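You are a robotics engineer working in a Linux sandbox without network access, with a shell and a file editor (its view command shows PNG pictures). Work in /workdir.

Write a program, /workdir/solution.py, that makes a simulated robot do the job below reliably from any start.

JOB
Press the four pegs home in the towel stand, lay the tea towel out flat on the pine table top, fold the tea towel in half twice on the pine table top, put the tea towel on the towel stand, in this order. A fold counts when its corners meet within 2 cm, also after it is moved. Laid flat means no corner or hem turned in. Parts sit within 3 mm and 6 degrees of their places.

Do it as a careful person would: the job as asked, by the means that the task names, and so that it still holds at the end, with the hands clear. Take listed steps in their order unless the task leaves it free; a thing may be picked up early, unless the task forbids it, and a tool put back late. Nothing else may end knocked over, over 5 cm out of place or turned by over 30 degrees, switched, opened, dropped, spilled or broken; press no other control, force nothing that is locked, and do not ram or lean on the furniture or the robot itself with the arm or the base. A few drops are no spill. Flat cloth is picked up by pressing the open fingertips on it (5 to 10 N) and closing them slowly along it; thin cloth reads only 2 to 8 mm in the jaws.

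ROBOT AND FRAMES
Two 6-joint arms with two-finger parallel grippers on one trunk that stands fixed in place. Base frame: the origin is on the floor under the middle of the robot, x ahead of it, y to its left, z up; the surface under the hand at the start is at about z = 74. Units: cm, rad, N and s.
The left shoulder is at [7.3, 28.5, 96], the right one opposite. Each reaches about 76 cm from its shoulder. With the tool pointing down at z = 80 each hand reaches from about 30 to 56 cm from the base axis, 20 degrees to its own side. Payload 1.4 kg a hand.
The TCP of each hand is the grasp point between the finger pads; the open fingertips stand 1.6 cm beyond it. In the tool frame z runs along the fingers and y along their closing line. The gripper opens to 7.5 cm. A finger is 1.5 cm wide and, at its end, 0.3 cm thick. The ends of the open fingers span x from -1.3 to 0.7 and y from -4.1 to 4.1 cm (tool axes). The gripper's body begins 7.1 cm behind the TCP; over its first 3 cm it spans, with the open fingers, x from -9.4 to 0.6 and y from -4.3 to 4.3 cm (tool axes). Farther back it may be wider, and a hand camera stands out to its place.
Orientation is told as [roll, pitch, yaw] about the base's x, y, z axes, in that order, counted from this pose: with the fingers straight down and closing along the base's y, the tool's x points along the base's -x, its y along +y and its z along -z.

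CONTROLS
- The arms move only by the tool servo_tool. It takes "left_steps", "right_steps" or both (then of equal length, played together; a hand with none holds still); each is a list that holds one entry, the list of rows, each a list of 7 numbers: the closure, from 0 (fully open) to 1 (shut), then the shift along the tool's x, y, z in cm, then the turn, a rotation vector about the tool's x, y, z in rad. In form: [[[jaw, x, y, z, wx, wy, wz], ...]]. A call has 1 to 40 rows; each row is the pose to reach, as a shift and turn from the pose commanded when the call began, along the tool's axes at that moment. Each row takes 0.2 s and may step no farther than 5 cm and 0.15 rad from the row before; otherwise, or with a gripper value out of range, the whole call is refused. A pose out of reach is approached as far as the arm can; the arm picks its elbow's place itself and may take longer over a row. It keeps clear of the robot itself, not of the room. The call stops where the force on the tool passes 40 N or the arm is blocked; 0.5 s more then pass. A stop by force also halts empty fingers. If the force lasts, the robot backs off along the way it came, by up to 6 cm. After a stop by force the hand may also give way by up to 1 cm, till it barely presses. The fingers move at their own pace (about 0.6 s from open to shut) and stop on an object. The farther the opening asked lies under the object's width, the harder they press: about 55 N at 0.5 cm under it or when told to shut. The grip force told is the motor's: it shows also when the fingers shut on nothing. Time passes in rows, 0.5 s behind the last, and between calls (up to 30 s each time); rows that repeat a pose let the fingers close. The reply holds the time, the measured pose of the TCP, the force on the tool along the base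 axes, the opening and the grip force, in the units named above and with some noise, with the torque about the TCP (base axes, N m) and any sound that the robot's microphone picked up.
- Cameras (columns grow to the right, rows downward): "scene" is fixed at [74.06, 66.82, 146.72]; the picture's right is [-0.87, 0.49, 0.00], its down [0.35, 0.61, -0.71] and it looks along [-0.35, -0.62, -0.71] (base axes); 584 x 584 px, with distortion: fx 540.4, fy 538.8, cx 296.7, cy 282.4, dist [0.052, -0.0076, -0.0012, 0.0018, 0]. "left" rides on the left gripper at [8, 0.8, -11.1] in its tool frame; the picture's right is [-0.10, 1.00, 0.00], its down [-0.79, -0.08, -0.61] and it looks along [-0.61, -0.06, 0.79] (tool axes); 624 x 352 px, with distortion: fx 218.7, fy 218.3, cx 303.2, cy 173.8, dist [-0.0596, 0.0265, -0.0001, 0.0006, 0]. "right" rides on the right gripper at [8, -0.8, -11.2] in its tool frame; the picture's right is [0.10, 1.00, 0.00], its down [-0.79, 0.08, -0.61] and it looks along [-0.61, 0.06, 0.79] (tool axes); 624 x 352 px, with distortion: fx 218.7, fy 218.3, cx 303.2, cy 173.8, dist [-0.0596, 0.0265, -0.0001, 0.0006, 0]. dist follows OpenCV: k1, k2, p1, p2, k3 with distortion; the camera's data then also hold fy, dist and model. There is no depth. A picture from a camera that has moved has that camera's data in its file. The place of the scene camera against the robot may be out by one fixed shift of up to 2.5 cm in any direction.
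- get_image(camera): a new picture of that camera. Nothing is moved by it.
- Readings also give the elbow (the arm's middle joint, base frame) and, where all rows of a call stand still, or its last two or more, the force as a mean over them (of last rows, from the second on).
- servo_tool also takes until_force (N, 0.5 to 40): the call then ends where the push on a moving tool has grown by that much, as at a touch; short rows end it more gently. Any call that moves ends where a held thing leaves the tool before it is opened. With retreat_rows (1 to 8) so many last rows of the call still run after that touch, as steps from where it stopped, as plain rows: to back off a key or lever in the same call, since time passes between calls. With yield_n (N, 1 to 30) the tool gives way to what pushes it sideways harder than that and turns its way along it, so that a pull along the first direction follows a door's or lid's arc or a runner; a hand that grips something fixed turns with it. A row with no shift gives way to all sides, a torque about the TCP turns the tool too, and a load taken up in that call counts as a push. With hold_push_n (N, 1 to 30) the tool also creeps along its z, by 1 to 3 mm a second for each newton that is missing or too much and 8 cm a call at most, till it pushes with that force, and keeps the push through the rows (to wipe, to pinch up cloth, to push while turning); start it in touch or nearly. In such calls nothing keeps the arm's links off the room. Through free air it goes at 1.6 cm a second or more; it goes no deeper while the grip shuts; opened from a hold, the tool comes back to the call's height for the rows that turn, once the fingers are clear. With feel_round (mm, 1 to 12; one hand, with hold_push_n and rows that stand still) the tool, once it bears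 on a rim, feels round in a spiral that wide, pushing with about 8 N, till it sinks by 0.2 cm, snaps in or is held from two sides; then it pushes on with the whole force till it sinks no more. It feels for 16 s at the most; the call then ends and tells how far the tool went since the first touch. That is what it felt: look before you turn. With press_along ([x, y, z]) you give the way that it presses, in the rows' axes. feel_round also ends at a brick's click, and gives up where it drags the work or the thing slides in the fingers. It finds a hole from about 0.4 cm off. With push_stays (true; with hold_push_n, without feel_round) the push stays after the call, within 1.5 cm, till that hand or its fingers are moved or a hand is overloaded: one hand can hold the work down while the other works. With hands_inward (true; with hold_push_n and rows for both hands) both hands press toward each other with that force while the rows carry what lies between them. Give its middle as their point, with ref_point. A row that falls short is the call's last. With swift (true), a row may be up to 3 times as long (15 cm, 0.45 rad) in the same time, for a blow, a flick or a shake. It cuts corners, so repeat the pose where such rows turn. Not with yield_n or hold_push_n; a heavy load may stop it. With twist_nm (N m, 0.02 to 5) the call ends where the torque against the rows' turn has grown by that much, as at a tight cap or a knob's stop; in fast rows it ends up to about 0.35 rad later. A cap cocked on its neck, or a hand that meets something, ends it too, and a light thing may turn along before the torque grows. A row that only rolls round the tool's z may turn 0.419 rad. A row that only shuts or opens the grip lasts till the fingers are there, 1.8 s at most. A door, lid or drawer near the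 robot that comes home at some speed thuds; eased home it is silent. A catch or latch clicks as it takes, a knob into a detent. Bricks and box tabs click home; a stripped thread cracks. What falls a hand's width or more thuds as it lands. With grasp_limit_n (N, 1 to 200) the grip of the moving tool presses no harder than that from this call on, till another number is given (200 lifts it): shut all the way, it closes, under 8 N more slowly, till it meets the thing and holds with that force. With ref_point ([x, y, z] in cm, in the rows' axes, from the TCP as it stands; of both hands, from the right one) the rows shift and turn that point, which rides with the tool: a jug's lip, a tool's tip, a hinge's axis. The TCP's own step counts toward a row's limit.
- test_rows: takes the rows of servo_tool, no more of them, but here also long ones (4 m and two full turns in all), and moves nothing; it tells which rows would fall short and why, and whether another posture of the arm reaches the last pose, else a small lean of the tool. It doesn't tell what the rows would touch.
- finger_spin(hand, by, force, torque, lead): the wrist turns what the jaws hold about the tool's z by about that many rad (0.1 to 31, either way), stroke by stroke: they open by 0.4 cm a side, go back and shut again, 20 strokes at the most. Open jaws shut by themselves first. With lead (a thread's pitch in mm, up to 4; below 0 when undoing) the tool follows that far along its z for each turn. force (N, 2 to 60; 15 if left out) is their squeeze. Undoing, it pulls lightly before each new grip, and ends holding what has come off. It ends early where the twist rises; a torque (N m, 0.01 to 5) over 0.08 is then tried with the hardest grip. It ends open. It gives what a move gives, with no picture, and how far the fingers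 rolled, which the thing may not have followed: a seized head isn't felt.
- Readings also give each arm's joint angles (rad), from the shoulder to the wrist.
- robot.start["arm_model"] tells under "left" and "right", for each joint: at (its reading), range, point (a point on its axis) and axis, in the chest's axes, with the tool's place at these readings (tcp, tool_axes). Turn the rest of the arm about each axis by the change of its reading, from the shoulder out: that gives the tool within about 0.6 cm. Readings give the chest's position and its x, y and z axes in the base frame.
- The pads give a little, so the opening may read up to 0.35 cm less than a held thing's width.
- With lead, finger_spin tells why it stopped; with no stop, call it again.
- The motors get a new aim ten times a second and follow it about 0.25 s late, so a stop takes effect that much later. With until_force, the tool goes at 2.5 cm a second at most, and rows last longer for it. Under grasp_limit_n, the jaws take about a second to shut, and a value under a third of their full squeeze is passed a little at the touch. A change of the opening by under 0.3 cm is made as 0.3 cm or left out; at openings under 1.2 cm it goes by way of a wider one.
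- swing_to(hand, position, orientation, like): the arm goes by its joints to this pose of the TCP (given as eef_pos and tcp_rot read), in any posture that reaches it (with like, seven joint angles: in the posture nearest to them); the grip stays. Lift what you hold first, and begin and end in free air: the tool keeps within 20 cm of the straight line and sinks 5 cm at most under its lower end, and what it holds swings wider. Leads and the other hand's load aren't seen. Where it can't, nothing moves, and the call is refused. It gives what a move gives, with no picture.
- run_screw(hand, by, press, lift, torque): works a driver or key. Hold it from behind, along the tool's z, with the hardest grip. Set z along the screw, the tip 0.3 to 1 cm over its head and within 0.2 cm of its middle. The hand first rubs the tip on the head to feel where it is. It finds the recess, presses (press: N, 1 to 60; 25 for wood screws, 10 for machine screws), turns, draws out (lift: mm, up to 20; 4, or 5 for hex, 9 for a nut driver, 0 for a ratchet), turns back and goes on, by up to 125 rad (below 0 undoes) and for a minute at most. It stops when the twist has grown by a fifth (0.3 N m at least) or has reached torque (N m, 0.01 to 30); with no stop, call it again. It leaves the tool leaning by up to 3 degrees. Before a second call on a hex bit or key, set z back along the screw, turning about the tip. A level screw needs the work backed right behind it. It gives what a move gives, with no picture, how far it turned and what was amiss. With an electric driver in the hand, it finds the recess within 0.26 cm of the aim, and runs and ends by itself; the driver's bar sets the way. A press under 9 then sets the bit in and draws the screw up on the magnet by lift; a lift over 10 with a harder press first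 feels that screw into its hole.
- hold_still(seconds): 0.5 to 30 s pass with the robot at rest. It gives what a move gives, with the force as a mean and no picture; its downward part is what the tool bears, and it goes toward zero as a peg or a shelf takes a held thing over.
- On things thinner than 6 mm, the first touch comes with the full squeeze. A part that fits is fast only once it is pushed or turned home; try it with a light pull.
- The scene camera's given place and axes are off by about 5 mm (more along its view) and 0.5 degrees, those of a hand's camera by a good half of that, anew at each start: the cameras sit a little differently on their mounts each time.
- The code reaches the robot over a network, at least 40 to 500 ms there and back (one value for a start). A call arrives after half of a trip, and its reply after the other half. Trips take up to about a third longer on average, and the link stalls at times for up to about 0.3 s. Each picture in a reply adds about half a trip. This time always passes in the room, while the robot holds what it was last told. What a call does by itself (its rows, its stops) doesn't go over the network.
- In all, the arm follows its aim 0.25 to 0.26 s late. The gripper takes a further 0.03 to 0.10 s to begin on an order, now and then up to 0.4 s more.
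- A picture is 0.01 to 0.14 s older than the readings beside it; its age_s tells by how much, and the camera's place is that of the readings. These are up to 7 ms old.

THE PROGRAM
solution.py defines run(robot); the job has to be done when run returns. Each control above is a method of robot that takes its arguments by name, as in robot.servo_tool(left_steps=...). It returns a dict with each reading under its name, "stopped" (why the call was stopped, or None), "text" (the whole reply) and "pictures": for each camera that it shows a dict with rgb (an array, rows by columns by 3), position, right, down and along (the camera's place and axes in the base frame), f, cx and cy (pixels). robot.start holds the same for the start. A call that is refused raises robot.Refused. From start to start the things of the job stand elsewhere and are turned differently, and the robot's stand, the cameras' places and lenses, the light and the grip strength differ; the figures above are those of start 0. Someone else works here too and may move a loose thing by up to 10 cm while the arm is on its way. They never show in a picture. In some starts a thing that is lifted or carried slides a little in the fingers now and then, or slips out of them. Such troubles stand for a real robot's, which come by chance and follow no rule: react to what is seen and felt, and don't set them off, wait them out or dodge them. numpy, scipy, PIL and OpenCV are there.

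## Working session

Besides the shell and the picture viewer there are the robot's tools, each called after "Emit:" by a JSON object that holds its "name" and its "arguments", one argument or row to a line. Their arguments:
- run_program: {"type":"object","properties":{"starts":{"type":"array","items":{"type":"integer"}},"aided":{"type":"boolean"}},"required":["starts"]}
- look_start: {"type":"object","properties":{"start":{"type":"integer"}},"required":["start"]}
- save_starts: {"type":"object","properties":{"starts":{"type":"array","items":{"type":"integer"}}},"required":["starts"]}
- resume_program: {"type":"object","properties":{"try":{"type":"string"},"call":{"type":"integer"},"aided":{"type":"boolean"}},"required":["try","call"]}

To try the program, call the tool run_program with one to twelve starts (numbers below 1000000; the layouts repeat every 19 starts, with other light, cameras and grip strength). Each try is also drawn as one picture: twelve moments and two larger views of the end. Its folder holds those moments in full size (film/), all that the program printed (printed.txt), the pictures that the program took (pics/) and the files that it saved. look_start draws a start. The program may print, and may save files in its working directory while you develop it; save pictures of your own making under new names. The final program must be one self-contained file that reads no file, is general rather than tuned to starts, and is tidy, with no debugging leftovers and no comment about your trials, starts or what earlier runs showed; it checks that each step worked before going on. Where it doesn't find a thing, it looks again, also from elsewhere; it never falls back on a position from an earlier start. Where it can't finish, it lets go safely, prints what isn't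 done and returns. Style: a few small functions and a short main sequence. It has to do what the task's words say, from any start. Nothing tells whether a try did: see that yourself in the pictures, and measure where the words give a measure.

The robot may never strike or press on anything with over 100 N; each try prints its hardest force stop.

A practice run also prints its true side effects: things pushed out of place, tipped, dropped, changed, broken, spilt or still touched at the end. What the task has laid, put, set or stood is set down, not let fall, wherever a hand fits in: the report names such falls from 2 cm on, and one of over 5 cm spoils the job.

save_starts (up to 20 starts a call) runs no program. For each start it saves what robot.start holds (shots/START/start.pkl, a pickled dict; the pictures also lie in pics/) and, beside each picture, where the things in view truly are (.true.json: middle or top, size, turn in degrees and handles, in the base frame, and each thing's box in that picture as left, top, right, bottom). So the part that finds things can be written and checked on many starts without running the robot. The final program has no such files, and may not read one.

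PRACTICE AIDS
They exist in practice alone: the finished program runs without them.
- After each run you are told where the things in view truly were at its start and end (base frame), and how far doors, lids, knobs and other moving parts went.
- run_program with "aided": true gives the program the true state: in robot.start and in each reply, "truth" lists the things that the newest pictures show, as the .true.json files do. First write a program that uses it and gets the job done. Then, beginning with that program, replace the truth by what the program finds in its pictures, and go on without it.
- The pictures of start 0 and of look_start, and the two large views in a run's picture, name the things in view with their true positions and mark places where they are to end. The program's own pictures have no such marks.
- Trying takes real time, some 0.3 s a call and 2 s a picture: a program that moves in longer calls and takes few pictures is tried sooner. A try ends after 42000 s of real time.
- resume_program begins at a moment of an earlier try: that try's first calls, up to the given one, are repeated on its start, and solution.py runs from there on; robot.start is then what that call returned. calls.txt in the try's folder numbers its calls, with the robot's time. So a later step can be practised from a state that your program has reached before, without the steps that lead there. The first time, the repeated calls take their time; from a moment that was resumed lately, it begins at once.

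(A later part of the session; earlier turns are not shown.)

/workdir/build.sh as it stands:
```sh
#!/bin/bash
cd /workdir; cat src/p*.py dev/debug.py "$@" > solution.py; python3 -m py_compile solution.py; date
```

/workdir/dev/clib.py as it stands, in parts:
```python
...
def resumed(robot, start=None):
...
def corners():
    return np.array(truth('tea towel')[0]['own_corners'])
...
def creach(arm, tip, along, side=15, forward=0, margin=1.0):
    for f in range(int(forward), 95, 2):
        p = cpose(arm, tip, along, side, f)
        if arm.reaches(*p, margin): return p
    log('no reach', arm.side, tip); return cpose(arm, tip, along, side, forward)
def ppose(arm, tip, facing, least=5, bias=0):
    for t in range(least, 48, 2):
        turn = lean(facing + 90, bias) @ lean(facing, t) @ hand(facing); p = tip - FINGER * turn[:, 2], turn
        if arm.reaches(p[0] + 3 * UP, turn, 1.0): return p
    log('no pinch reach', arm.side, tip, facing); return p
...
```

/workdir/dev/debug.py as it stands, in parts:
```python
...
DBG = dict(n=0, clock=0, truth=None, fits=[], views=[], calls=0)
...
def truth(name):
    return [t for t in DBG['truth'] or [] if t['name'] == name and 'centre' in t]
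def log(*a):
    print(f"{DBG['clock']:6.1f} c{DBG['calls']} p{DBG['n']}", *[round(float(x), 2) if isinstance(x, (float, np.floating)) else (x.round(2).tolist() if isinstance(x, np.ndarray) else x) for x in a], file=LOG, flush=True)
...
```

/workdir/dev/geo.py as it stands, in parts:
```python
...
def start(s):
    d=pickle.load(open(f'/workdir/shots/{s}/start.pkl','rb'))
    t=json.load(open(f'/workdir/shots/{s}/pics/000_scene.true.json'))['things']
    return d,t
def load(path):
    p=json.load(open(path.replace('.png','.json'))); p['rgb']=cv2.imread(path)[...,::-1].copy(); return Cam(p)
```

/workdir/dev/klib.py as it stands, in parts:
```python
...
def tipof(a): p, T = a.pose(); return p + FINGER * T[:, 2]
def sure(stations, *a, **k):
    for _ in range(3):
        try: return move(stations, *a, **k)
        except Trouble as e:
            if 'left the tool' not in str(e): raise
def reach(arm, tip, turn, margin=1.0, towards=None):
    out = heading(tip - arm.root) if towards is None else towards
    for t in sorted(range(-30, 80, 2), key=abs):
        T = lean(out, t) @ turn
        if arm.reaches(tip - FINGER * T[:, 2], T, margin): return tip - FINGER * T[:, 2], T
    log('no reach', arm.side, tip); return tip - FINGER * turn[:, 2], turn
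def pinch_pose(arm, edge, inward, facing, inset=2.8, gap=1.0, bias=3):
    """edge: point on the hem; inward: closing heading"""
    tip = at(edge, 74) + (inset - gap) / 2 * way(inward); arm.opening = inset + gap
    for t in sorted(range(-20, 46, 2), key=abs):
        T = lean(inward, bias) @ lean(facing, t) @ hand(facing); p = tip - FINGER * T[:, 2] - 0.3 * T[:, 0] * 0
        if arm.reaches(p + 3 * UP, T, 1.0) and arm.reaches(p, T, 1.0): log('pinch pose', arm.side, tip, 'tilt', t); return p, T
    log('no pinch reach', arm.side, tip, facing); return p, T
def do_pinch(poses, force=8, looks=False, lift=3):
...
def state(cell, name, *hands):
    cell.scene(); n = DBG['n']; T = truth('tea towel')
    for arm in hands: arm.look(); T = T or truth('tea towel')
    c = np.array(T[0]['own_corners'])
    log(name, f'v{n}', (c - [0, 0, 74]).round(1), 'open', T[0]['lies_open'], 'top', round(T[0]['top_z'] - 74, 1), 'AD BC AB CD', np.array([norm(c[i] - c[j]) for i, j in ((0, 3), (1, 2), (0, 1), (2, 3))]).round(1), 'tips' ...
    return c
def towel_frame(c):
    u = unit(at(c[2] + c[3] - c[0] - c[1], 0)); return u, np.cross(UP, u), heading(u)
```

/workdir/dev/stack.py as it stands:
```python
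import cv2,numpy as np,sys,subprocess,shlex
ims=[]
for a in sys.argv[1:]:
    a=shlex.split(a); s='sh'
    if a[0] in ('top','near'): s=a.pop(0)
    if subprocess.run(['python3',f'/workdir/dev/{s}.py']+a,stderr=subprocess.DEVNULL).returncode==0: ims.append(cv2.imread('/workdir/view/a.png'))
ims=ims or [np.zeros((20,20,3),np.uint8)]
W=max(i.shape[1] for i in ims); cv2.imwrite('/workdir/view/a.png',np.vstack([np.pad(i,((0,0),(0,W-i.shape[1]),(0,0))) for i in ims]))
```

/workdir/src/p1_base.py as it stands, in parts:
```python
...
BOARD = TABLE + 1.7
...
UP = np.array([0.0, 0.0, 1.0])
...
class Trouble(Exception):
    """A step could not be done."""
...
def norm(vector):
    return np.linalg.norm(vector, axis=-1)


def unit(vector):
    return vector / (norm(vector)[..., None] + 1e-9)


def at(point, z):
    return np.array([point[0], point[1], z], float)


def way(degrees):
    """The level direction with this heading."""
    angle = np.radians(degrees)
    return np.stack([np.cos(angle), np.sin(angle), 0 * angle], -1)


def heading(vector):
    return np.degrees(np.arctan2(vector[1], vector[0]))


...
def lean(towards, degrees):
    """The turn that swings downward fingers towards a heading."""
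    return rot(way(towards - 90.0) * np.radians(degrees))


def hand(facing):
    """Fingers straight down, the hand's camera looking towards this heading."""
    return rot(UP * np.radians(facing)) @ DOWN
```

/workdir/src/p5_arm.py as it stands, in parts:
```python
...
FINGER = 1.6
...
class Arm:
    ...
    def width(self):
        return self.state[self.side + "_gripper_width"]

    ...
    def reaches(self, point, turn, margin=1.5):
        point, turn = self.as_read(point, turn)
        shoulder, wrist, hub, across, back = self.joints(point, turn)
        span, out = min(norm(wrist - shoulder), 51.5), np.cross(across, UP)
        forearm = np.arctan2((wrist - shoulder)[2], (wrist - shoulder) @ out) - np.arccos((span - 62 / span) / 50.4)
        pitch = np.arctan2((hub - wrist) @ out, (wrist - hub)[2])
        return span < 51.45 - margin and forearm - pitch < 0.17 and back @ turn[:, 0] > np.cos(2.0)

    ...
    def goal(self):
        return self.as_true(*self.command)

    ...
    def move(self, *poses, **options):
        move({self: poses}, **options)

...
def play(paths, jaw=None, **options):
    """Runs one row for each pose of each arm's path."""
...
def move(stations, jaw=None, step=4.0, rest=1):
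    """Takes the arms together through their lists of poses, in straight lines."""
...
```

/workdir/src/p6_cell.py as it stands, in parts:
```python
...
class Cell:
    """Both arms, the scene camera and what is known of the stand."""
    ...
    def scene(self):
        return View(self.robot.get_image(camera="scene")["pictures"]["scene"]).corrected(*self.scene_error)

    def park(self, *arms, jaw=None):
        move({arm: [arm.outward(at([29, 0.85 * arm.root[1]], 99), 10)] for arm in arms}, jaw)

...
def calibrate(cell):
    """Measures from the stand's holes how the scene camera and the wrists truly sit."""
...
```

```bash
cd /workdir && cat >> dev/klib.py <<'EOF'
import json
OUT = open('data.jsonl', 'w')
def rec(**k):
    print(json.dumps({a: (np.round(b, 2).tolist() if isinstance(b, (np.ndarray, float)) else b) for a, b in k.items()} | dict(n=DBG['n'])), file=OUT, flush=True)
def go(*ps, **k): sure({a: [p[a] for p in ps] for a in ps[0]}, **k)
def grab(cell, specs, tries=3):
    """specs: arm -> function(attempt) giving a pinch pose"""
    todo = list(specs)
    for attempt in range(tries):
        do_pinch({a: specs[a](attempt) for a in todo}); todo = [a for a in specs if a.width() < 0.06]
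        if not todo: return attempt
        cell.scene()
    raise Trouble('no grip')
def let_go(arms, jaw=0.6, up=8):
    move({a: [a.goal()] for a in arms}, jaw)
    move({a: [(a.goal()[0] + up * UP, a.goal()[1])] for a in arms}, step=2)
def rel(c, tips, th): return (np.array(c) - tips) @ np.array([way(th), way(th + 90), UP]).T
EOF
cat > dev/k3.py <<'EOF'
FL = dict(P0=(-8, [(4, 44), (17, 43), (28, 41), (28, 41), (28, 33), (26, 24), (23, 22)]),
          P1=(14, [(3, 44), (-8, 45), (-10, 45), (2, 44), (15, 43), (26, 41), (26, 41), (26, 33), (24, 24), (22, 22)]),
          P2=(18, [(6, 44), (-6, 45), (-8, 45), (5, 44), (18, 42), (26, 41), (26, 36), (25, 28), (22, 22)]),
          P3=(18, [(6, 44), (-7, 45), (-8, 45), (-8, 45), (5, 44), (18, 42), (26, 41), (26, 35), (25, 27), (22, 22)]))
def experiment(robot):
    cell = Cell(robot); L, R = cell.left, cell.right
    calibrate(cell); rng = np.random.default_rng(int(cell.stand[1] * 1000))
    move({L: [ppose(L, np.array([40, -8, 88.]), -70)], R: [ppose(R, np.array([46, -38, 90.]), -45)]}, 0.5)
    c = state(cell, 'gathered'); u, v, t0 = towel_frame(c); ri = float(rng.choice([2.8, 3.6])); rl = float(rng.choice([-15, 0, 15]))
    n = grab(cell, {L: lambda k: pinch_pose(L, corners()[0] - (1.9 + 0.3 * k) * v, t0 + 10, t0 - 80), R: lambda k: pinch_pose(R, corners()[1], 45, -45, ri + 0.3 * k, 0.8)})
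    c = state(cell, 'gripped', L, R); rec(kind='grip', n_try=n, ri=ri, w=[L.width(), R.width()], rel=rel(c[:2], [tipof(L), tipof(R)], 0))
    th = 12; o = np.array([46.0, -21, 74]); u, v = way(th), way(th + 90); half = (34 - 0.707 * ri - 1.2) / 2 + 0.1
    def both(d, h, f=None):
        f = min(np.interp(d, [-10, 28], [58, 88]), np.interp(h, [20, 33, 41], [55, 80, 90])) if f is None else f
        return {L: creach(L, o + d * u + half * v + h * UP, th, 12 + 23 * min(h / 20, 1), f), R: creach(R, o + d * u - half * v + h * UP, th, 0, f)}
    go(both(3, 20, 20), step=2.5)
    for name in [*rng.permutation(list(FL)), 'P1']:
        go(both(6, 44), both(FL[name][0], 44), step=2.5, rest=8); t = DBG['clock']
        rows = [both(*p) for p in FL[name][1]]
        play({a: [r[a] for r in rows] for a in (L, R)}, swift=True); t = DBG['clock'] - t - 0.2 * len(rows)
        cell.scene(); c = corners(); rec(kind='fling', name=str(name), far=(c[[3, 2]] - o) @ u, z=c[[3, 2], 2] - 74, wide=norm(c[3] - c[2]), t=t)
    def down(d, h, k):
        return {L: creach(L, o + d * u + half * v + h * UP, th, 12, 35), R: reach(R, o + (d - 0.7) * u - half * v + h * UP, lean(th + 45, rl + (35 - rl) * k) @ hand(th - 45))}
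    go(both(14, 19, 45), down(7, 12, 0.7), down(2.5, 6, 0.2), down(0, 1.5, 0), step=3); tips = np.array([tipof(L), tipof(R)])
    let_go([L, R]); c = state(cell, 'flat', L, R); T = truth('tea towel')[0]
    rec(kind='flat', ri=ri, rl=rl, open=T['lies_open'], top=T['top_z'] - 74, length=norm(c[[3, 2]] - c[:2]), wide=norm(c[0] - c[1]), cz=c[:2, 2] - 74, rel=rel(c[:2], tips, th))
    u, v, th = towel_frame(c); li = float(rng.choice([2.8, 3.6])); ri = float(rng.choice([2.4, 3.0]))
    n = grab(cell, {L: lambda k: pinch_pose(L, corners()[0], th - 45, th - 135, li + 0.3 * k, 0.8), R: lambda k: pinch_pose(R, corners()[1], th + 45, th - 45, ri + 0.3 * k, 0.8)})
    c = state(cell, 'gripped', L, R); rec(kind='grip2', n_try=n, li=li, ri=ri, w=[L.width(), R.width()], rel=rel(c[:2], [tipof(L), tipof(R)], th))
    half = (34 - 0.707 * (li + ri) - 0.4) / 2
    def pair(o, t, d, h, f=0, k=0, fl=(0, 0)):
        o = at(o, 74)
        return {L: reach(L, o + d * way(t) + half * way(t + 90) + h * UP, lean(t, f) @ lean(t - 45, fl[0]) @ hand(t - 90 - 45 * k)), R: reach(R, o + d * way(t) - half * way(t + 90) + h * UP, lean(t, f) @ lean(t + 45, fl[1]) @ hand(t - 90 + 45 * k))}
    o0, N, t1 = (c[0] + c[1]) / 2, np.array([45.5, -20.]), 28
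    go(pair(o0, th, 4, 20, 20), pair(N, t1, 0, 42, 55), step=2.5, rest=5)
    go(pair(N, t1, -2, 40, 55), pair(N, t1, 2, 37, 55), pair(N, t1, 8, 33, 55), pair(N, t1, 16, 25, 50), pair(N, t1, 23, 18, 45), pair(N, t1, 16, 18, 35), pair(N, t1, 8, 13, 20), step=2)
    c = state(cell, 'back', L, R); t2 = heading(c[3] - c[2]) - 90; M = (c[2] + c[3]) / 2; fl = rng.choice([-15., 0, 15], 2)
    go(pair(M, t2, 4, 7, 10, 0.6, fl), pair(M, t2, 1.2, 3, 0, 1, fl), pair(M, t2, 1.2, 1.5, 0, 1, fl), step=1.5); tips = np.array([tipof(L), tipof(R)])
    let_go([L, R]); c = state(cell, 'folded', L, R)
    rec(kind='fold', fl=fl, rel=rel(c[:2], tips, t2), miss=rel(c[:2], c[[3, 2]], t2), low=norm(c[3] - c[2]))
    cell.park(L, R); state(cell, 'parked')
EOF
./build.sh dev/clib.py dev/klib.py dev/k3.py
cat > dev/an2.py <<'EOF'
import json,glob,sys,numpy as np
kinds=sys.argv[2].split(',')
for kind in kinds:
  for f in sorted(glob.glob(f'/workdir/runs/{sys.argv[1]}_*/data.jsonl')):
    R=[json.loads(l) for l in open(f)]; out=[]
    for r in R:
        if r['kind']==kind: out.append(' '.join(f"{k}={str(np.round(v,2 if k in('w','open') else 1).tolist()).replace(' ','') if not isinstance(v,str) else v}" for k,v in r.items() if k!='kind'))
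    if out: print(kind,f.split('/')[-2][9:],' | '.join(out))
EOF
```

```text
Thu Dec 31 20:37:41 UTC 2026
```

Emit:
{"name": "run_program", "arguments": {
  "starts": [1,3,5,6,7,15],
  "aided": true
}}

```text
start 1: the program ran to its end; ended at 139 s after 60 calls; force stops 1, the hardest at 40 N; side effects: none; picture: runs/031_start1/film.png
truly, at the start (base frame, cm): towel stand middle [51.6, 34.0, 74.8], turned -111.0 degrees; pine peg middle [37.6, -23.8, 77.4], turned -94.0 degrees; pine peg middle [37.2, -29.0, 77.4], turned -94.0 degrees; pine peg middle [36.9, -34.2, 77.4], turned -94.0 degrees; pine peg middle [36.5, -39.4, 77.4], turned -94.0 degrees; tea towel middle [58.4, -30.1, 75.2], its own corners [[44.1, -16.2, 74.1], [46.0, -40.5, 74.1], [71.2, -42.8, 74.1], [70.9, -19.5, 74.1]], 48% lying open; pine table top top [69.5, 40.0, 74.0], turned -90.0 degrees; towel stand top [51.6, 34.0, 75.7], turned -111.0 degrees; peg tray middle [37.1, -31.6, 74.6], turned -94.0 degrees
truly, at the end (base frame, cm): towel stand middle [51.6, 34.0, 74.8], turned -111.0 degrees; pine peg middle [34.2, -24.7, 75.9], turned -79.0 degrees; pine peg middle [37.2, -29.0, 77.4], turned -94.0 degrees; pine peg middle [36.9, -34.2, 77.4], turned -94.0 degrees; pine peg middle [36.5, -39.4, 77.4], turned -94.0 degrees; tea towel middle [53.4, -17.6, 74.4], its own corners [[41.5, -5.5, 77.0], [54.0, -35.0, 74.1], [55.0, -35.8, 74.1], [39.9, -6.8, 75.5]], 47% lying open; pine table top top [69.5, 40.0, 74.0], turned -90.0 degrees; towel stand top [51.6, 34.0, 75.7], turned -111.0 degrees; peg tray middle [37.1, -31.6, 74.6], turned -94.0 degrees
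<run_path>.Trouble: stopped in row 6 (left hand): the force on the tool passed its limit at 40 N (the readings are from after the stop); the commanded
real s 291

start 3: the program ran to its end; ended at 128 s after 65 calls; force stops 0; side effects: none; picture: runs/031_start3/film.png
truly, at the start (base frame, cm): towel stand middle [51.1, 34.1, 74.8], turned -65.0 degrees; pine peg middle [35.9, -23.3, 77.4], turned -89.0 degrees; pine peg middle [36.0, -28.5, 77.4], turned -89.0 degrees; pine peg middle [36.1, -33.7, 77.4], turned -89.0 degrees; pine peg middle [36.2, -38.9, 77.4], turned -89.0 degrees; tea towel middle [58.4, -30.0, 75.2], its own corners [[44.1, -16.1, 74.1], [46.0, -40.4, 74.1], [71.2, -42.7, 74.1], [70.9, -19.5, 74.1]], 48% lying open; pine table top top [69.5, 40.0, 74.0], turned -90.0 degrees; towel stand top [51.1, 34.1, 75.7], turned -65.0 degrees; peg tray middle [36.1, -31.1, 74.6], turned -89.0 degrees
truly, at the end (base frame, cm): towel stand middle [51.1, 34.1, 74.8], turned -65.0 degrees; pine peg middle [35.9, -23.3, 77.4], turned -89.0 degrees; pine peg middle [36.0, -28.5, 77.4], turned -89.0 degrees; pine peg middle [36.1, -33.7, 77.4], turned -89.0 degrees; pine peg middle [36.2, -38.9, 77.4], turned -89.0 degrees; tea towel middle [54.5, -18.8, 74.3], its own corners [[38.7, -9.4, 74.9], [54.9, -37.7, 74.6], [57.3, -36.4, 74.1], [38.9, -8.2, 74.1]], 49% lying open; pine table top top [69.5, 40.0, 74.0], turned -90.0 degrees; towel stand top [51.1, 34.1, 75.7], turned -65.0 degrees; peg tray middle [36.1, -31.1, 74.6], turned -89.0 degrees
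real s 288

start 5: the program ran to its end; ended at 135 s after 65 calls; force stops 0; side effects: none; picture: runs/031_start5/film.png
truly, at the start (base frame, cm): towel stand middle [49.5, 34.2, 74.8], turned -69.0 degrees; pine peg middle [38.3, -23.5, 77.4], turned -93.0 degrees; pine peg middle [38.0, -28.7, 77.4], turned -93.0 degrees; pine peg middle [37.7, -33.9, 77.4], turned -93.0 degrees; pine peg middle [37.4, -39.1, 77.4], turned -93.0 degrees; tea towel middle [58.4, -30.1, 75.2], its own corners [[44.1, -16.2, 74.1], [46.0, -40.5, 74.1], [71.2, -42.8, 74.1], [70.9, -19.5, 74.1]], 48% lying open; pine table top top [69.5, 40.0, 74.0], turned -90.0 degrees; towel stand top [49.5, 34.2, 75.7], turned -69.0 degrees; peg tray middle [37.8, -31.3, 74.6], turned -93.0 degrees
truly, at the end (base frame, cm): towel stand middle [49.5, 34.2, 74.8], turned -69.0 degrees; pine peg middle [38.3, -23.5, 77.4], turned -93.0 degrees; pine peg middle [38.0, -28.7, 77.4], turned -93.0 degrees; pine peg middle [37.7, -33.9, 77.4], turned -93.0 degrees; pine peg middle [37.4, -39.1, 77.4], turned -93.0 degrees; tea towel middle [53.7, -19.0, 74.3], its own corners [[35.6, -11.3, 75.5], [53.8, -38.2, 74.8], [55.7, -37.4, 74.1], [37.9, -8.5, 74.1]], 53% lying open; pine table top top [69.5, 40.0, 74.0], turned -90.0 degrees; towel stand top [49.5, 34.2, 75.7], turned -69.0 degrees; peg tray middle [37.8, -31.3, 74.6], turned -93.0 degrees
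real s 276

start 6: the program ran to its end; ended at 143 s after 65 calls; force stops 0; side effects: none; picture: runs/031_start6/film.png
truly, at the start (base frame, cm): towel stand middle [50.0, 33.9, 74.8], turned -97.0 degrees; pine peg middle [35.8, -19.5, 77.4], turned -89.0 degrees; pine peg middle [35.9, -24.7, 77.4], turned -89.0 degrees; pine peg middle [36.0, -29.9, 77.4], turned -89.0 degrees; pine peg middle [36.0, -35.1, 77.4], turned -89.0 degrees; tea towel middle [58.4, -30.1, 75.2], its own corners [[44.1, -16.2, 74.1], [46.0, -40.5, 74.1], [71.2, -42.8, 74.1], [70.9, -19.5, 74.1]], 48% lying open; pine table top top [69.5, 40.0, 74.0], turned -90.0 degrees; towel stand top [50.0, 33.9, 75.7], turned -97.0 degrees; peg tray middle [35.9, -27.3, 74.6], turned -89.0 degrees
truly, at the end (base frame, cm): towel stand middle [50.0, 33.9, 74.8], turned -97.0 degrees; pine peg middle [35.8, -19.5, 77.4], turned -89.0 degrees; pine peg middle [35.9, -24.7, 77.4], turned -89.0 degrees; pine peg middle [36.0, -29.9, 77.4], turned -89.0 degrees; pine peg middle [36.0, -35.1, 77.4], turned -89.0 degrees; tea towel middle [54.2, -19.3, 74.3], its own corners [[36.6, -11.0, 74.9], [54.7, -37.3, 74.1], [55.9, -37.5, 74.1], [38.7, -8.3, 74.1]], 53% lying open; pine table top top [69.5, 40.0, 74.0], turned -90.0 degrees; towel stand top [50.0, 33.9, 75.7], turned -97.0 degrees; peg tray middle [35.9, -27.3, 74.6], turned -89.0 degrees
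real s 296

start 7: the program ran to its end; ended at 141 s after 65 calls; force stops 0; side effects: none; picture: runs/031_start7/film.png
truly, at the start (base frame, cm): towel stand middle [48.9, 41.0, 74.8], turned -74.0 degrees; pine peg middle [37.4, -23.5, 77.4], turned -94.0 degrees; pine peg middle [37.1, -28.7, 77.4], turned -94.0 degrees; pine peg middle [36.8, -33.9, 77.4], turned -94.0 degrees; pine peg middle [36.5, -39.1, 77.4], turned -94.0 degrees; tea towel middle [58.4, -30.1, 75.2], its own corners [[44.1, -16.2, 74.1], [46.0, -40.5, 74.1], [71.2, -42.8, 74.1], [70.9, -19.5, 74.1]], 48% lying open; pine table top top [69.5, 40.0, 74.0], turned -90.0 degrees; towel stand top [48.9, 41.0, 75.7], turned -74.0 degrees; peg tray middle [37.0, -31.3, 74.6], turned -94.0 degrees
truly, at the end (base frame, cm): towel stand middle [48.9, 41.0, 74.8], turned -74.0 degrees; pine peg middle [37.4, -23.5, 77.4], turned -94.0 degrees; pine peg middle [37.1, -28.7, 77.4], turned -94.0 degrees; pine peg middle [36.8, -33.9, 77.4], turned -94.0 degrees; pine peg middle [36.5, -39.1, 77.4], turned -94.0 degrees; tea towel middle [53.7, -19.9, 74.4], its own corners [[37.1, -11.0, 74.9], [52.3, -38.5, 74.1], [55.6, -37.9, 74.1], [39.0, -8.3, 74.1]], 50% lying open; pine table top top [69.5, 40.0, 74.0], turned -90.0 degrees; towel stand top [48.9, 41.0, 75.7], turned -74.0 degrees; peg tray middle [37.0, -31.3, 74.6], turned -94.0 degrees
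real s 302

start 15: the program ran to its end; ended at 129 s after 64 calls; force stops 0; side effects: none; picture: runs/031_start15/film.png
truly, at the start (base frame, cm): towel stand middle [51.7, 41.1, 74.8], turned -104.0 degrees; pine peg middle [36.8, -19.1, 77.4], turned -89.0 degrees; pine peg middle [36.9, -24.3, 77.4], turned -89.0 degrees; pine peg middle [36.9, -29.5, 77.4], turned -89.0 degrees; pine peg middle [37.0, -34.7, 77.4], turned -89.0 degrees; tea towel middle [58.4, -30.1, 75.2], its own corners [[44.1, -16.2, 74.1], [46.0, -40.5, 74.1], [71.2, -42.8, 74.1], [70.9, -19.5, 74.1]], 48% lying open; pine table top top [69.5, 40.0, 74.0], turned -90.0 degrees; towel stand top [51.7, 41.1, 75.7], turned -104.0 degrees; peg tray middle [36.9, -26.9, 74.6], turned -89.0 degrees
truly, at the end (base frame, cm): towel stand middle [51.7, 41.1, 74.8], turned -104.0 degrees; pine peg middle [36.8, -19.1, 77.4], turned -89.0 degrees; pine peg middle [36.9, -24.3, 77.4], turned -89.0 degrees; pine peg middle [36.9, -29.5, 77.4], turned -89.0 degrees; pine peg middle [37.0, -34.7, 77.4], turned -89.0 degrees; tea towel middle [53.6, -19.2, 74.4], its own corners [[35.9, -11.8, 74.7], [52.8, -38.5, 74.3], [55.7, -37.2, 74.1], [38.4, -8.2, 74.1]], 50% lying open; pine table top top [69.5, 40.0, 74.0], turned -90.0 degrees; towel stand top [51.7, 41.1, 75.7], turned -104.0 degrees; peg tray middle [36.9, -26.9, 74.6], turned -89.0 degrees
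<run_path>.Trouble: stopped in row 14 (right hand): the arm was blocked; the commanded pose is now the measured one
real s 276
```

```bash
cd /workdir && python3 dev/an2.py 031 fling | sed 's/name=//g; s/ n=[0-9]*//g; s/z=\[0.1,0.1\] //g'; python3 dev/an2.py 031 grip,flat,grip2,fold; grep -h -E "!!|no reach|no pinch" runs/031_*/log.txt | cut -c1-150
```

```text
fling 1 P3 far=[34.7,40.5] wide=32.9 t=0.8 | P0 far=[37.4,42.3] wide=32.6 t=0.8 | P1 far=[38.0,40.4] wide=32.0 t=0.8 | P2 far=[36.5,40.7] z=[0.5,0.1] wide=33.4 t=1.1 | P1 far=[39.9,41.1] wide=32.1 t=1.0
fling 15 P2 far=[37.5,38.7] wide=33.7 t=0.6 | P3 far=[39.6,40.2] wide=33.9 t=0.9 | P1 far=[39.3,39.1] wide=33.8 t=0.6 | P0 far=[41.5,42.1] wide=33.4 t=0.8 | P1 far=[40.3,39.4] wide=33.6 t=0.7
fling 3 P1 far=[39.3,36.4] wide=33.8 t=0.8 | P2 far=[39.0,36.8] wide=33.8 t=0.7 | P0 far=[42.0,40.2] wide=33.7 t=0.9 | P3 far=[40.6,37.2] wide=33.8 t=0.8 | P1 far=[38.9,36.8] wide=33.7 t=0.9
fling 5 P0 far=[41.8,39.9] wide=33.8 t=0.7 | P1 far=[38.3,38.7] wide=33.9 t=0.6 | P2 far=[37.4,37.0] wide=33.8 t=0.6 | P3 far=[39.2,38.4] wide=33.8 t=0.8 | P1 far=[38.5,38.1] wide=33.9 t=0.7
fling 6 P0 far=[42.0,43.1] wide=33.8 t=0.9 | P2 far=[38.6,40.8] wide=33.9 t=0.8 | P3 far=[40.1,41.5] wide=33.9 t=0.9 | P1 far=[39.4,41.2] wide=33.8 t=0.9 | P1 far=[39.4,40.4] wide=33.9 t=0.8
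fling 7 P2 far=[38.3,39.9] wide=33.8 t=0.9 | P1 far=[39.6,41.6] wide=33.9 t=0.7 | P0 far=[42.9,43.1] wide=33.9 t=0.7 | P3 far=[41.1,41.5] wide=33.8 t=0.7 | P1 far=[39.9,41.1] wide=33.8 t=0.7
grip 1 n_try=0 ri=3.6 w=[0.16,0.23] rel=[[-0.2,0.8,-0.0],[0.2,-0.2,0.1]] n=10
grip 15 n_try=0 ri=2.8 w=[0.8,0.17] rel=[[-0.8,1.9,0.5],[0.4,-0.4,1.0]] n=10
grip 3 n_try=0 ri=2.8 w=[0.27,0.18] rel=[[-0.1,1.8,-0.3],[-0.3,0.1,1.3]] n=10
grip 5 n_try=0 ri=3.6 w=[0.23,0.21] rel=[[-0.5,1.7,1.3],[-0.4,0.2,2.0]] n=10
grip 6 n_try=0 ri=3.6 w=[0.24,0.24] rel=[[-0.3,1.4,1.7],[0.3,-0.0,0.1]] n=10
grip 7 n_try=0 ri=2.8 w=[0.25,0.18] rel=[[-0.2,1.7,1.8],[0.7,-0.7,1.2]] n=10
flat 1 ri=3.6 rl=0.0 open=1.0 top=1.5 length=[37.6,38.9] wide=32.3 cz=[1.5,0.1] rel=[[-0.7,0.4,-0.4],[-0.2,-1.2,-1.6]] n=18
flat 15 ri=2.8 rl=0.0 open=1.0 top=1.5 length=[39.1,39.5] wide=33.0 cz=[1.2,1.4] rel=[[-2.3,0.8,-0.8],[-0.8,-1.7,-0.5]] n=18
flat 3 ri=2.8 rl=-15.0 open=1.0 top=1.3 length=[39.1,39.5] wide=32.2 cz=[1.0,0.1] rel=[[-2.6,0.9,-1.0],[-4.2,-1.2,-1.7]] n=18
flat 5 ri=3.6 rl=0.0 open=1.0 top=1.0 length=[39.3,40.0] wide=32.6 cz=[1.0,0.4] rel=[[-2.4,1.0,-1.0],[-2.0,-1.7,-1.0]] n=18
flat 6 ri=3.6 rl=-15.0 open=1.0 top=1.7 length=[39.1,39.0] wide=32.0 cz=[1.7,0.1] rel=[[-2.3,0.6,-0.3],[-0.1,-1.0,-1.6]] n=18
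flat 7 ri=2.8 rl=0.0 open=1.0 top=1.7 length=[39.1,39.8] wide=33.1 cz=[1.7,0.5] rel=[[-2.4,1.1,-0.1],[-1.2,-1.6,-1.2]] n=18
grip2 1 n_try=0 li=3.6 ri=3.0 w=[0.2,0.2] rel=[[-0.2,0.1,2.0],[0.3,-0.1,0.9]] n=21
grip2 15 n_try=0 li=2.8 ri=2.4 w=[0.17,0.17] rel=[[-0.4,0.0,0.5],[0.2,-0.2,2.0]] n=21
grip2 3 n_try=0 li=3.6 ri=2.4 w=[0.21,0.19] rel=[[-0.4,-0.2,1.9],[-0.2,0.2,1.4]] n=21
grip2 5 n_try=0 li=2.8 ri=2.4 w=[0.19,0.19] rel=[[-0.2,0.2,0.1],[-0.1,0.0,1.4]] n=21
grip2 6 n_try=0 li=2.8 ri=2.4 w=[0.19,0.19] rel=[[0.0,0.2,0.8],[0.2,-0.1,0.6]] n=21
grip2 7 n_try=0 li=2.8 ri=3.0 w=[0.2,0.2] rel=[[0.1,0.2,0.6],[-0.2,0.3,2.0]] n=21
fold 15 fl=[15.0,-15.0] rel=[[-5.6,0.1,-1.1],[-4.5,-1.5,-1.7]] miss=[[-4.1,-1.8,0.6],[-3.2,0.4,0.2]] low=33.8 n=27
fold 3 fl=[0.0,0.0] rel=[[-2.4,1.6,-1.3],[-4.0,-2.2,-1.4]] miss=[[-0.8,-0.9,0.8],[-2.7,0.2,0.4]] low=33.7 n=27
fold 5 fl=[15.0,15.0] rel=[[-4.8,1.2,-0.6],[-3.4,-1.6,-1.3]] miss=[[-3.4,-1.2,1.4],[-2.0,0.3,0.7]] low=33.9 n=27
fold 6 fl=[0.0,0.0] rel=[[-4.5,0.9,-1.0],[-2.2,-1.4,-1.7]] miss=[[-3.2,-1.2,0.8],[-0.9,0.8,0.0]] low=33.9 n=27
fold 7 fl=[15.0,15.0] rel=[[-4.4,1.0,-1.4],[-4.5,-1.2,-1.6]] miss=[[-3.0,-1.4,0.8],[-3.2,1.1,0.0]] low=33.9 n=27
 139.3 c60 p24   !! servo_tool None stopped in row 6 (left hand): the force on the tool passed its limit at 40 N (the readings are from after the stop
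 139.3 c60 p24   !! left hand out of reach, approached as far as the arm can row 5 (row 5: the arm can't take that pose from this posture; short by 0.
 128.5 c64 p27   !! servo_tool None stopped in row 14 (right hand): the arm was blocked; the commanded pose is now the measured one
```

```bash
cd /workdir && grep -v "^ *File\|^  *\^\|^    [a-z]" runs/031_start1/log.txt | tail -9 | cut -c1-330; tail -3 runs/031_start15/calls.txt | cut -c1-200; python3 dev/stack.py "near 200 5 031_start1:17:0 031_start3:17:0 031_start5:17:0 031_start6:17:0 031_start7:17:0 031_start15:17:0" "near 200 5 031_start1:18:1 031_start3:18:1 031_start5:18:1 031_start6:18:1 031_start7:18:1 031_start15:18:1" "031_start1 16,19,22 200 table" "031_start6 16,25,28 200 table"
```

```text
 139.3 c60 p24   !! left hand out of reach, approached as far as the arm can row 5 (row 5: the arm can't take that pose from this posture; short by 0.7 cm and 0.0 rad)
 139.3 c60 p24 Traceback (most recent call last):
    (experiment if 'experiment' in globals() else _run)(Spy(robot))
    ~~~~~~~~~~~~~~~~~~~~~~~~~~~~~~~~~~~~~~~~~~~~~~~~~~~^^^^^^^^^^^^
    ~~~~~~^^^^^^^^
    ~~~~^^^^^^^^^^^^^^^^^^^^^^^^^^^^^^^^^^^^^^^^^^^^^^^^^^^^^^^^^^^^^^^^^^^
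    ~~~~^^^^^^^^^^^^^^^^^^^^^^^^^^^^^^^^^^^^^^^^^^^^^^^^^^^^^^^^^^^^^^^^^^^^^^^^
<run_path>.Trouble: stopped in row 6 (left hand): the force on the tool passed its limit at 40 N (the readings are from after the stop); the commanded pose is now the measured one

62 124.3 s get_image
63 124.5 s get_image
64 128.5 s servo_tool
```

View /workdir/view/a.png

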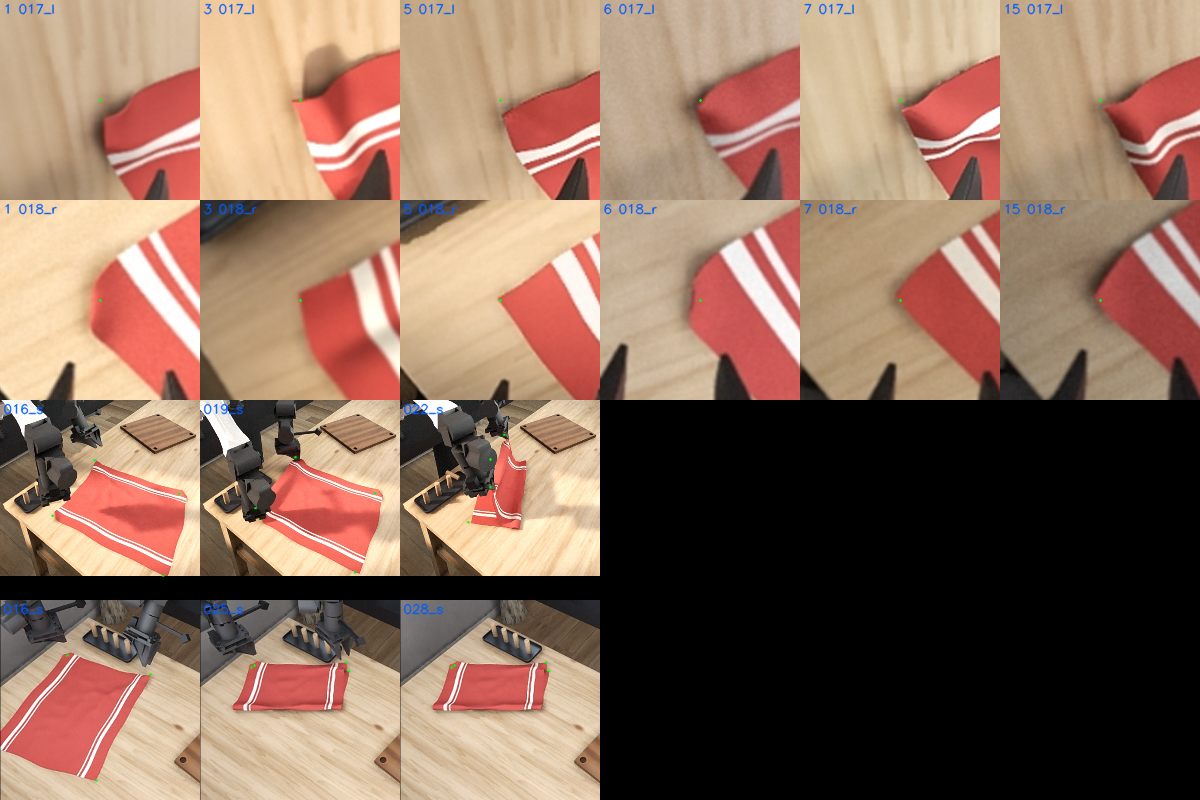

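```bash
cd /workdir && ls runs/031_start1/ runs/031_start1/film | head -60 | tr '\n' ' '; python3 - <<'EOF'
import cv2,glob,numpy as np,pickle
T=[]
for s in (1,15):
    fs=sorted(glob.glob(f'runs/031_start{s}/film/*')); print(fs[-4:])
    for f in fs[-2:]:
        im=cv2.imread(f); T.append(cv2.resize(im,(int(im.shape[1]*300/im.shape[0]),300)))
    for f in sorted(glob.glob(f'runs/031_start{s}/v02[3467]*.pkl')):
        d=pickle.load(open(f,'rb')); print(f[-14:],np.round(d['q'],2),np.round(d['pose'][0],1))
cv2.imwrite('view/a.png',np.hstack(T))
d=pickle.load(open('shots/0/start.pkl','rb')); print(d['arm_model']['right']['range'],d['arm_model']['left']['range'])
EOF
```

```text
runs/031_start1/: calls.txt data.jsonl film film.png fits.pk log.txt pics printed.txt solution.py v001_scene.pkl v002_right.pkl v003_right.pkl v004_left.pkl v005_left.pkl v006_scene.pkl v007_scene.pkl v008_scene.pkl v009_left.pkl v010_right.pkl v011_scene.pkl v012_scene.pkl v013_scene.pkl v014_scene.pkl v015_scene.pkl v016_scene.pkl v017_left.pkl v018_right.pkl v019_scene.pkl v020_left.pkl v021_right.pkl v022_scene.pkl v023_left.pkl v024_right.pkl  runs/031_start1/film: 00_0s.png 01_15s.png 02_24s.png 03_46s.png 04_60s.png 05_68s.png 06_83s.png 07_92s.png 08_103s.png 09_118s.png 10_131s.png 11_139s.png ['runs/031_start1/film/08_103s.png', 'runs/031_start1/film/09_118s.png', 'runs/031_start1/film/10_131s.png', 'runs/031_start1/film/11_139s.png']
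/v023_left.pkl [ 0.86  1.01  0.    0.73  1.13  1.92 -0.19] [45.4 -3.8 88.6]
v024_right.pkl [-0.13  0.92  0.    0.92  1.01  1.32  0.99] [ 58.8 -28.9  88.4]
['runs/031_start15/film/08_91s.png', 'runs/031_start15/film/09_110s.png', 'runs/031_start15/film/10_117s.png', 'runs/031_start15/film/11_129s.png']
/v023_left.pkl [ 0.82  1.04  0.    0.69  1.2   1.93 -0.3 ] [45.1 -3.1 88.7]
v024_right.pkl [-0.11  1.03  0.    0.71  1.16  1.37  0.93] [ 59.3 -29.4  89.1]
/v026_left.pkl [ 0.94  1.1   0.    0.73  1.19  1.74 -0.89] [40.1 -8.9 84.4]
v027_right.pkl [-0.01  1.27  0.    0.39  1.44  1.84  0.17] [ 54.7 -34.5  83.6]
[[-2.58309, 3.01942], [-1.53589, 2.05949], [0.0, 0.0], [0.03491, 3.05433], [-1.53589, 1.53589], [0.03491, 3.10669], [-2.05949, 2.05949]] [[-2.58309, 3.01942], [-1.53589, 2.05949], [0.0, 0.0], [0.03491, 3.05433], [-1.53589, 1.53589], [0.03491, 3.10669], [-2.05949, 2.05949]]
```

View /workdir/view/a.png

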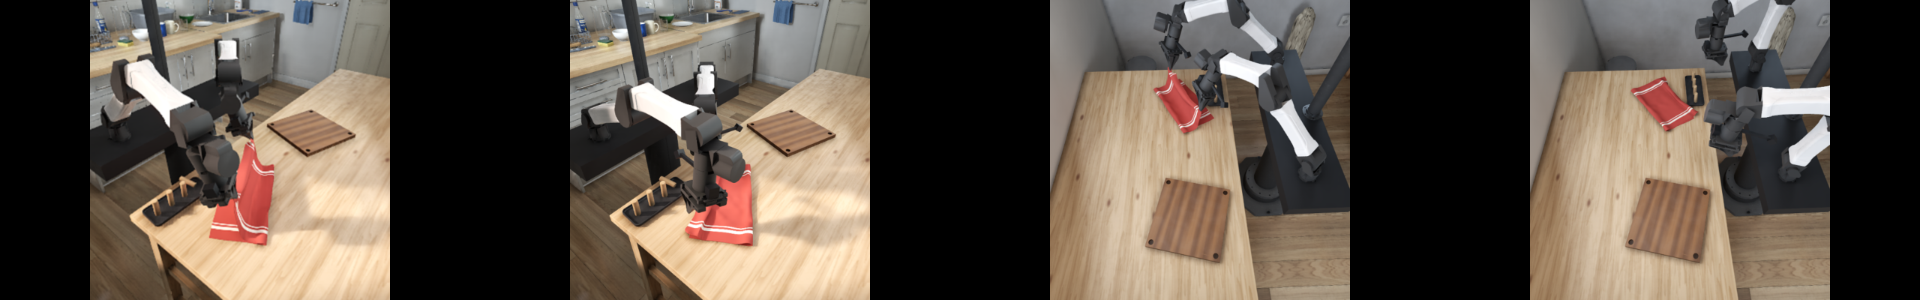

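```bash
cd /workdir
cat >> dev/klib.py <<'EOF'
def reach(arm, tip, turn, margin=2.5, towards=None):
    out = heading(tip - arm.root) if towards is None else towards
    for m in (margin, 1.0):
        for t in sorted(range(-30, 70, 2), key=abs):
            T = lean(out, t) @ turn
            if arm.reaches(tip - FINGER * T[:, 2], T, m): return tip - FINGER * T[:, 2], T
    log('no reach', arm.side, tip); return tip - FINGER * turn[:, 2], turn
def pinch_pose(arm, edge, inward, facing, inset=2.8, gap=0.8, bias=3, least=0):
    tip = at(edge, 74) + (inset - gap) / 2 * way(inward); arm.opening = inset + gap
    for m in (2.0, 1.0):
        for t in sorted(range(-20, 40, 2), key=lambda t: abs(t - least)):
            T = lean(inward, bias) @ lean(facing, t) @ hand(facing); p = tip - FINGER * T[:, 2]
            if arm.reaches(p + 3 * UP, T, m) and arm.reaches(p, T, m): log('pinch pose', arm.side, tip, 'tilt', t, m); return p, T
    log('no pinch reach', arm.side, tip, facing); return p, T
def lay_flat(cell, fl=45, rl=15):
    L, R = cell.left, cell.right
    move({L: [ppose(L, np.array([40, -8, 88.]), -70)], R: [ppose(R, np.array([46, -38, 90.]), -45)]}, 0.5)
    c = state(cell, 'gathered'); u, v, t0 = towel_frame(c); ri = 2.7
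    n = grab(cell, {L: lambda k: pinch_pose(L, corners()[0] - (1.6 + 0.3 * k) * v, t0 + 10, t0 - 80, 2.6, 1.0), R: lambda k: pinch_pose(R, corners()[1], 45, -45, ri + 0.3 * k)})
    c = state(cell, 'gripped'); rec(kind='grip', n_try=n, w=[L.width(), R.width()], rel=rel(c[:2], [tipof(L), tipof(R)], 0))
    th = 12; o = np.array([46.0, -21, 74]); u, v = way(th), way(th + 90); half = 15.6
    def both(d, h, f=None):
        f = min(np.interp(d, [-10, 28], [58, 88]), np.interp(h, [20, 33, 41], [55, 80, 90])) if f is None else f
        return {L: creach(L, o + d * u + half * v + h * UP, th, 12 + 23 * min(h / 20, 1), f), R: creach(R, o + d * u - half * v + h * UP, th, 0, f)}
    go(both(3, 20, 20), both(0, 44), both(-8, 44), step=2.5, rest=8)
    rows = [both(*p) for p in [(4, 44), (17, 43), (28, 41), (28, 41), (28, 33), (26, 24), (23, 22)]]
    play({a: [r[a] for r in rows] for a in (L, R)}, swift=True)
    cell.scene(); far = (corners()[[3, 2]] - o) @ u
    def down(d, h, k):
        return {L: creach(L, o + d * u + half * v + h * UP, th, 12, fl), R: reach(R, o + d * u - half * v + h * UP, lean(th + 45, rl + (35 - rl) * k) @ hand(th - 45))}
    go(both(14, 19, 45), down(7, 12, 0.7), down(2.5, 6, 0.2), down(0, 1.5, 0), step=3); tips = np.array([tipof(L), tipof(R)])
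    let_go([L, R]); c = state(cell, 'flat', L, R); T = truth('tea towel')[0]
    rec(kind='flat', fl=fl, rl=rl, far=far, open=T['lies_open'], top=T['top_z'] - 74, length=norm(c[[3, 2]] - c[:2]), wide=norm(c[0] - c[1]), cz=c[:2, 2] - 74, rel=rel(c[:2], tips, th))
def fold_one(cell, fl=15, f=2.8):
    L, R = cell.left, cell.right
    cell.scene(); c = corners(); u, v, th = towel_frame(c); li = ri = 2.6
    n = grab(cell, {L: lambda k: pinch_pose(L, corners()[0], th - 45, th - 135, li + 0.3 * k), R: lambda k: pinch_pose(R, corners()[1], th + 45, th - 45, ri + 0.3 * k)})
    c = state(cell, 'gripped'); rec(kind='grip2', n_try=n, w=[L.width(), R.width()], rel=rel(c[:2], [tipof(L), tipof(R)], th))
    half = 17 - 0.707 * li + 0.2
    def pair(o, t, d, h, f=0, k=0):
        o = at(o, 74)
        return {L: reach(L, o + d * way(t) + half * way(t + 90) + h * UP, lean(t, f) @ lean(t - 45, fl * k) @ hand(t - 90 - 45 * k)), R: reach(R, o + d * way(t) - half * way(t + 90) + h * UP, lean(t, f) @ lean(t + 45, fl * k) @ hand(t - 90 + 45 * k))}
    o0, N, t1 = (c[0] + c[1]) / 2, np.array([45.5, -20.]), 28
    go(pair(o0, th, 4, 20, 20), pair(N, t1, 0, 42, 55), step=2.5, rest=5)
    go(pair(N, t1, -2, 40, 55), pair(N, t1, 2, 37, 55), pair(N, t1, 8, 33, 55), pair(N, t1, 16, 25, 50), pair(N, t1, 23, 18, 45), pair(N, t1, 18, 14, 35), pair(N, t1, 13, 9, 20, 0.3), step=2)
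    c = state(cell, 'back'); t2 = heading(c[3] - c[2]) - 90; M = (c[2] + c[3]) / 2; e = 0.707 * f
    go(pair(M, t2, e + 5, 4.5, 10, 0.8), pair(M, t2, e + 2, 2, 0, 1), pair(M, t2, e, 1.6, 0, 1), step=1.5); tips = np.array([tipof(L), tipof(R)])
    let_go([L, R]); c = state(cell, 'folded', L, R)
    rec(kind='fold', fl=fl, rel=rel(c[:2], tips, t2), miss=rel(c[:2], c[[3, 2]], t2))
def fold_two(cell, t2=-3, Q=(45, -16), fl=15, f=3.4, lf=-35):
    L, R = cell.left, cell.right
    cell.scene(); c = corners(); v = unit(at(c[3] - c[2], 0)); th = heading(v) - 90; u = way(th); ri = 3.4
    end = c[3] + 19.6 * u
    move({L: [(at(L.goal()[0], 88), L.goal()[1]), reach(L, at(end, 88), hand(lf))], R: [(at(R.goal()[0], 90), R.goal()[1]), reach(R, np.array([40, -24, 90.]), hand(th + 45))]})
    def pairpoint():
        c = corners(); w = way(th - 45); p = (c[0] + c[3]) / 2; return p + w * (min(c[0] @ w, c[3] @ w) - p @ w), abs((c[0] - c[3]) @ w)
    n = grab(cell, {L: lambda k: pinch_pose(L, end - 1.3 * v, lf - 90, lf, 3.0, 1.2), R: lambda k: pinch_pose(R, pairpoint()[0], th - 45, th + 45, 2.8 + pairpoint()[1] + 0.3 * k, least=10)})
    c = state(cell, 'gripped', L, R); rec(kind='grip3', n_try=n, w=[L.width(), R.width()], rel=rel(c[[0, 3]], tipof(R), th - 90))
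    span = (tipof(L) - tipof(R)) @ u + 0.5; t0 = th - 90; e = 0.707 * f
    def pair(o, t, d, h, f=0, k=0):
        o = at(o, 74) + e * way(t + 90)
        return {L: reach(L, o + d * way(t) + span * way(t + 90) + h * UP, lean(t, f) @ hand(lf + 0.5 * (t - t0))), R: reach(R, o + d * way(t) + h * UP, lean(t, f) @ lean(t + 45, fl * k) @ hand(t + 135 - 25 * (1 - k)))}
    go(pair(c[3], t0, 8, 18, 15, 0.5), pair(c[3], t0, 10, 30, 30), pair(Q, t2, 0, 36, 45), step=2.5, rest=5)
    state(cell, 'hang')
    go(pair(Q, t2, -2, 34, 45), pair(Q, t2, 2, 31, 45), pair(Q, t2, 8, 27, 45), pair(Q, t2, 14, 21, 45), pair(Q, t2, 20, 15, 40), step=2)
    state(cell, 'half')
    go(pair(Q, t2, 16, 12, 30), pair(Q, t2, 12, 8.5, 20, 0.3), step=2)
    c = state(cell, 'back', L, R); M = (c[1] + c[2]) / 2
    go(pair(M, t2, e + 5, 5, 10, 0.8), pair(M, t2, e + 2, 2.5, 0, 1), pair(M, t2, e, 2.0, 0, 1), step=1.5); tip = tipof(R)
    let_go([L, R]); c = state(cell, 'folded2', L, R)
    rec(kind='fold2', rel=rel(c[[0, 3]], tip, t2), miss=rel(c, c.mean(0), t2), worst=norm(c[:, None] - c).max())
    cell.park(R)
def transport(cell, t2=-3, inset=4.5):
    L = cell.left; cell.scene(); c = corners(); w = way(t2 + 45); p = c.mean(0); p = p + w * ((c @ w).min() - p @ w)
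    L.move((at(L.goal()[0], 88), L.goal()[1]), reach(L, at(p, 86), hand(t2 - 45)))
    n = grab(cell, {L: lambda k: pinch_pose(L, p, t2 + 45, t2 - 45, inset + 0.3 * k)})
    c = state(cell, 'gripped', L); rec(kind='grip4', n_try=n, w=L.width(), rel=rel(c, tipof(L), t2 + 45))
    S = truth('towel stand')[0]; yaw = (S['yaw'] + 45) % 90 - 45; S = at(S['centre'], BOARD); dl = yaw + 25
    def one(o, t, d, h, f): return {L: reach(L, o + d * way(t) + h * UP, lean(t, f) @ hand(t - 90))}
    go(one(at(p, 74), t2 + 48, 9, 14, 20), one(at(p, 74), t2 + 48, 12, 32, 40), step=2.5)
    state(cell, 'hang')
    go(one(S, dl, 12, 30, 45), one(S, dl, 14, 25, 45), step=2.5, rest=4)
    state(cell, 'over')
    go(one(S, dl, 11, 21, 45), one(S, dl, 5, 17, 35), one(S, dl, -3, 9, 25), one(S, dl, -8.5, 2, 15), step=2)
    let_go([L], 0.65); cell.park(L); c = state(cell, 'stand')
    rec(kind='stand', miss=rel(c, c.mean(0), dl), worst=norm(c[:, None] - c).max(), centre=np.array(truth('tea towel')[0]['centre']) - S)
EOF
cat > dev/k4.py <<'EOF'
def experiment(robot):
    cell = resumed(robot)
    lay_flat(cell); fold_one(cell); fold_two(cell); transport(cell)
EOF
./build.sh dev/clib.py dev/klib.py dev/k4.py
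```

```text
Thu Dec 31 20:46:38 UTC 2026
```

Emit:
{"name": "resume_program", "arguments": {
  "try": "019_start0",
  "call": 180,
  "aided": true
}}

```text
start 0: the program ran to its end; ended at 353 s after 52 calls; force stops 0; side effects: tea towel is still touched; picture: runs/032_start0/film.png
truly, at the start (base frame, cm): towel stand middle [47.8, 27.0, 74.8], turned -93.0 degrees; pine peg middle [35.9, -19.9, 77.4], turned -88.0 degrees; pine peg middle [36.2, -25.0, 77.4], turned -88.0 degrees; pine peg middle [36.4, -30.2, 77.4], turned -88.0 degrees; pine peg middle [36.6, -35.4, 77.4], turned -88.0 degrees; tea towel middle [58.4, -30.1, 75.2], its own corners [[44.1, -16.2, 74.1], [46.0, -40.5, 74.1], [71.2, -42.8, 74.1], [70.9, -19.5, 74.1]], 48% lying open; pine table top top [69.5, 40.0, 74.0], turned -90.0 degrees; towel stand top [47.8, 27.0, 75.7], turned -93.0 degrees; peg tray middle [36.3, -27.6, 74.6], turned -88.0 degrees
truly, at the end (base frame, cm): towel stand middle [47.9, 27.0, 74.8], turned -94.0 degrees; pine peg middle [59.3, 14.1, 77.5], turned -38.0 degrees; pine peg middle [34.9, 15.6, 77.5], turned -42.0 degrees; pine peg middle [60.8, 38.5, 77.5], turned 0.0 degrees; pine peg middle [36.4, 40.0, 77.5], turned 28.0 degrees; tea towel middle [52.3, -14.4, 81.1], its own corners [[42.3, -10.9, 93.0], [50.6, -28.6, 74.7], [50.8, -29.0, 74.1], [42.2, -12.5, 91.4]], 35% lying open; pine table top top [69.5, 40.0, 74.0], turned -90.0 degrees; towel stand top [47.9, 27.0, 75.7], turned -94.0 degrees; peg tray middle [36.3, -27.7, 74.6], turned -88.0 degrees
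<run_path>.Trouble: right hand out of reach, approached as far as the arm can
real s 258
```

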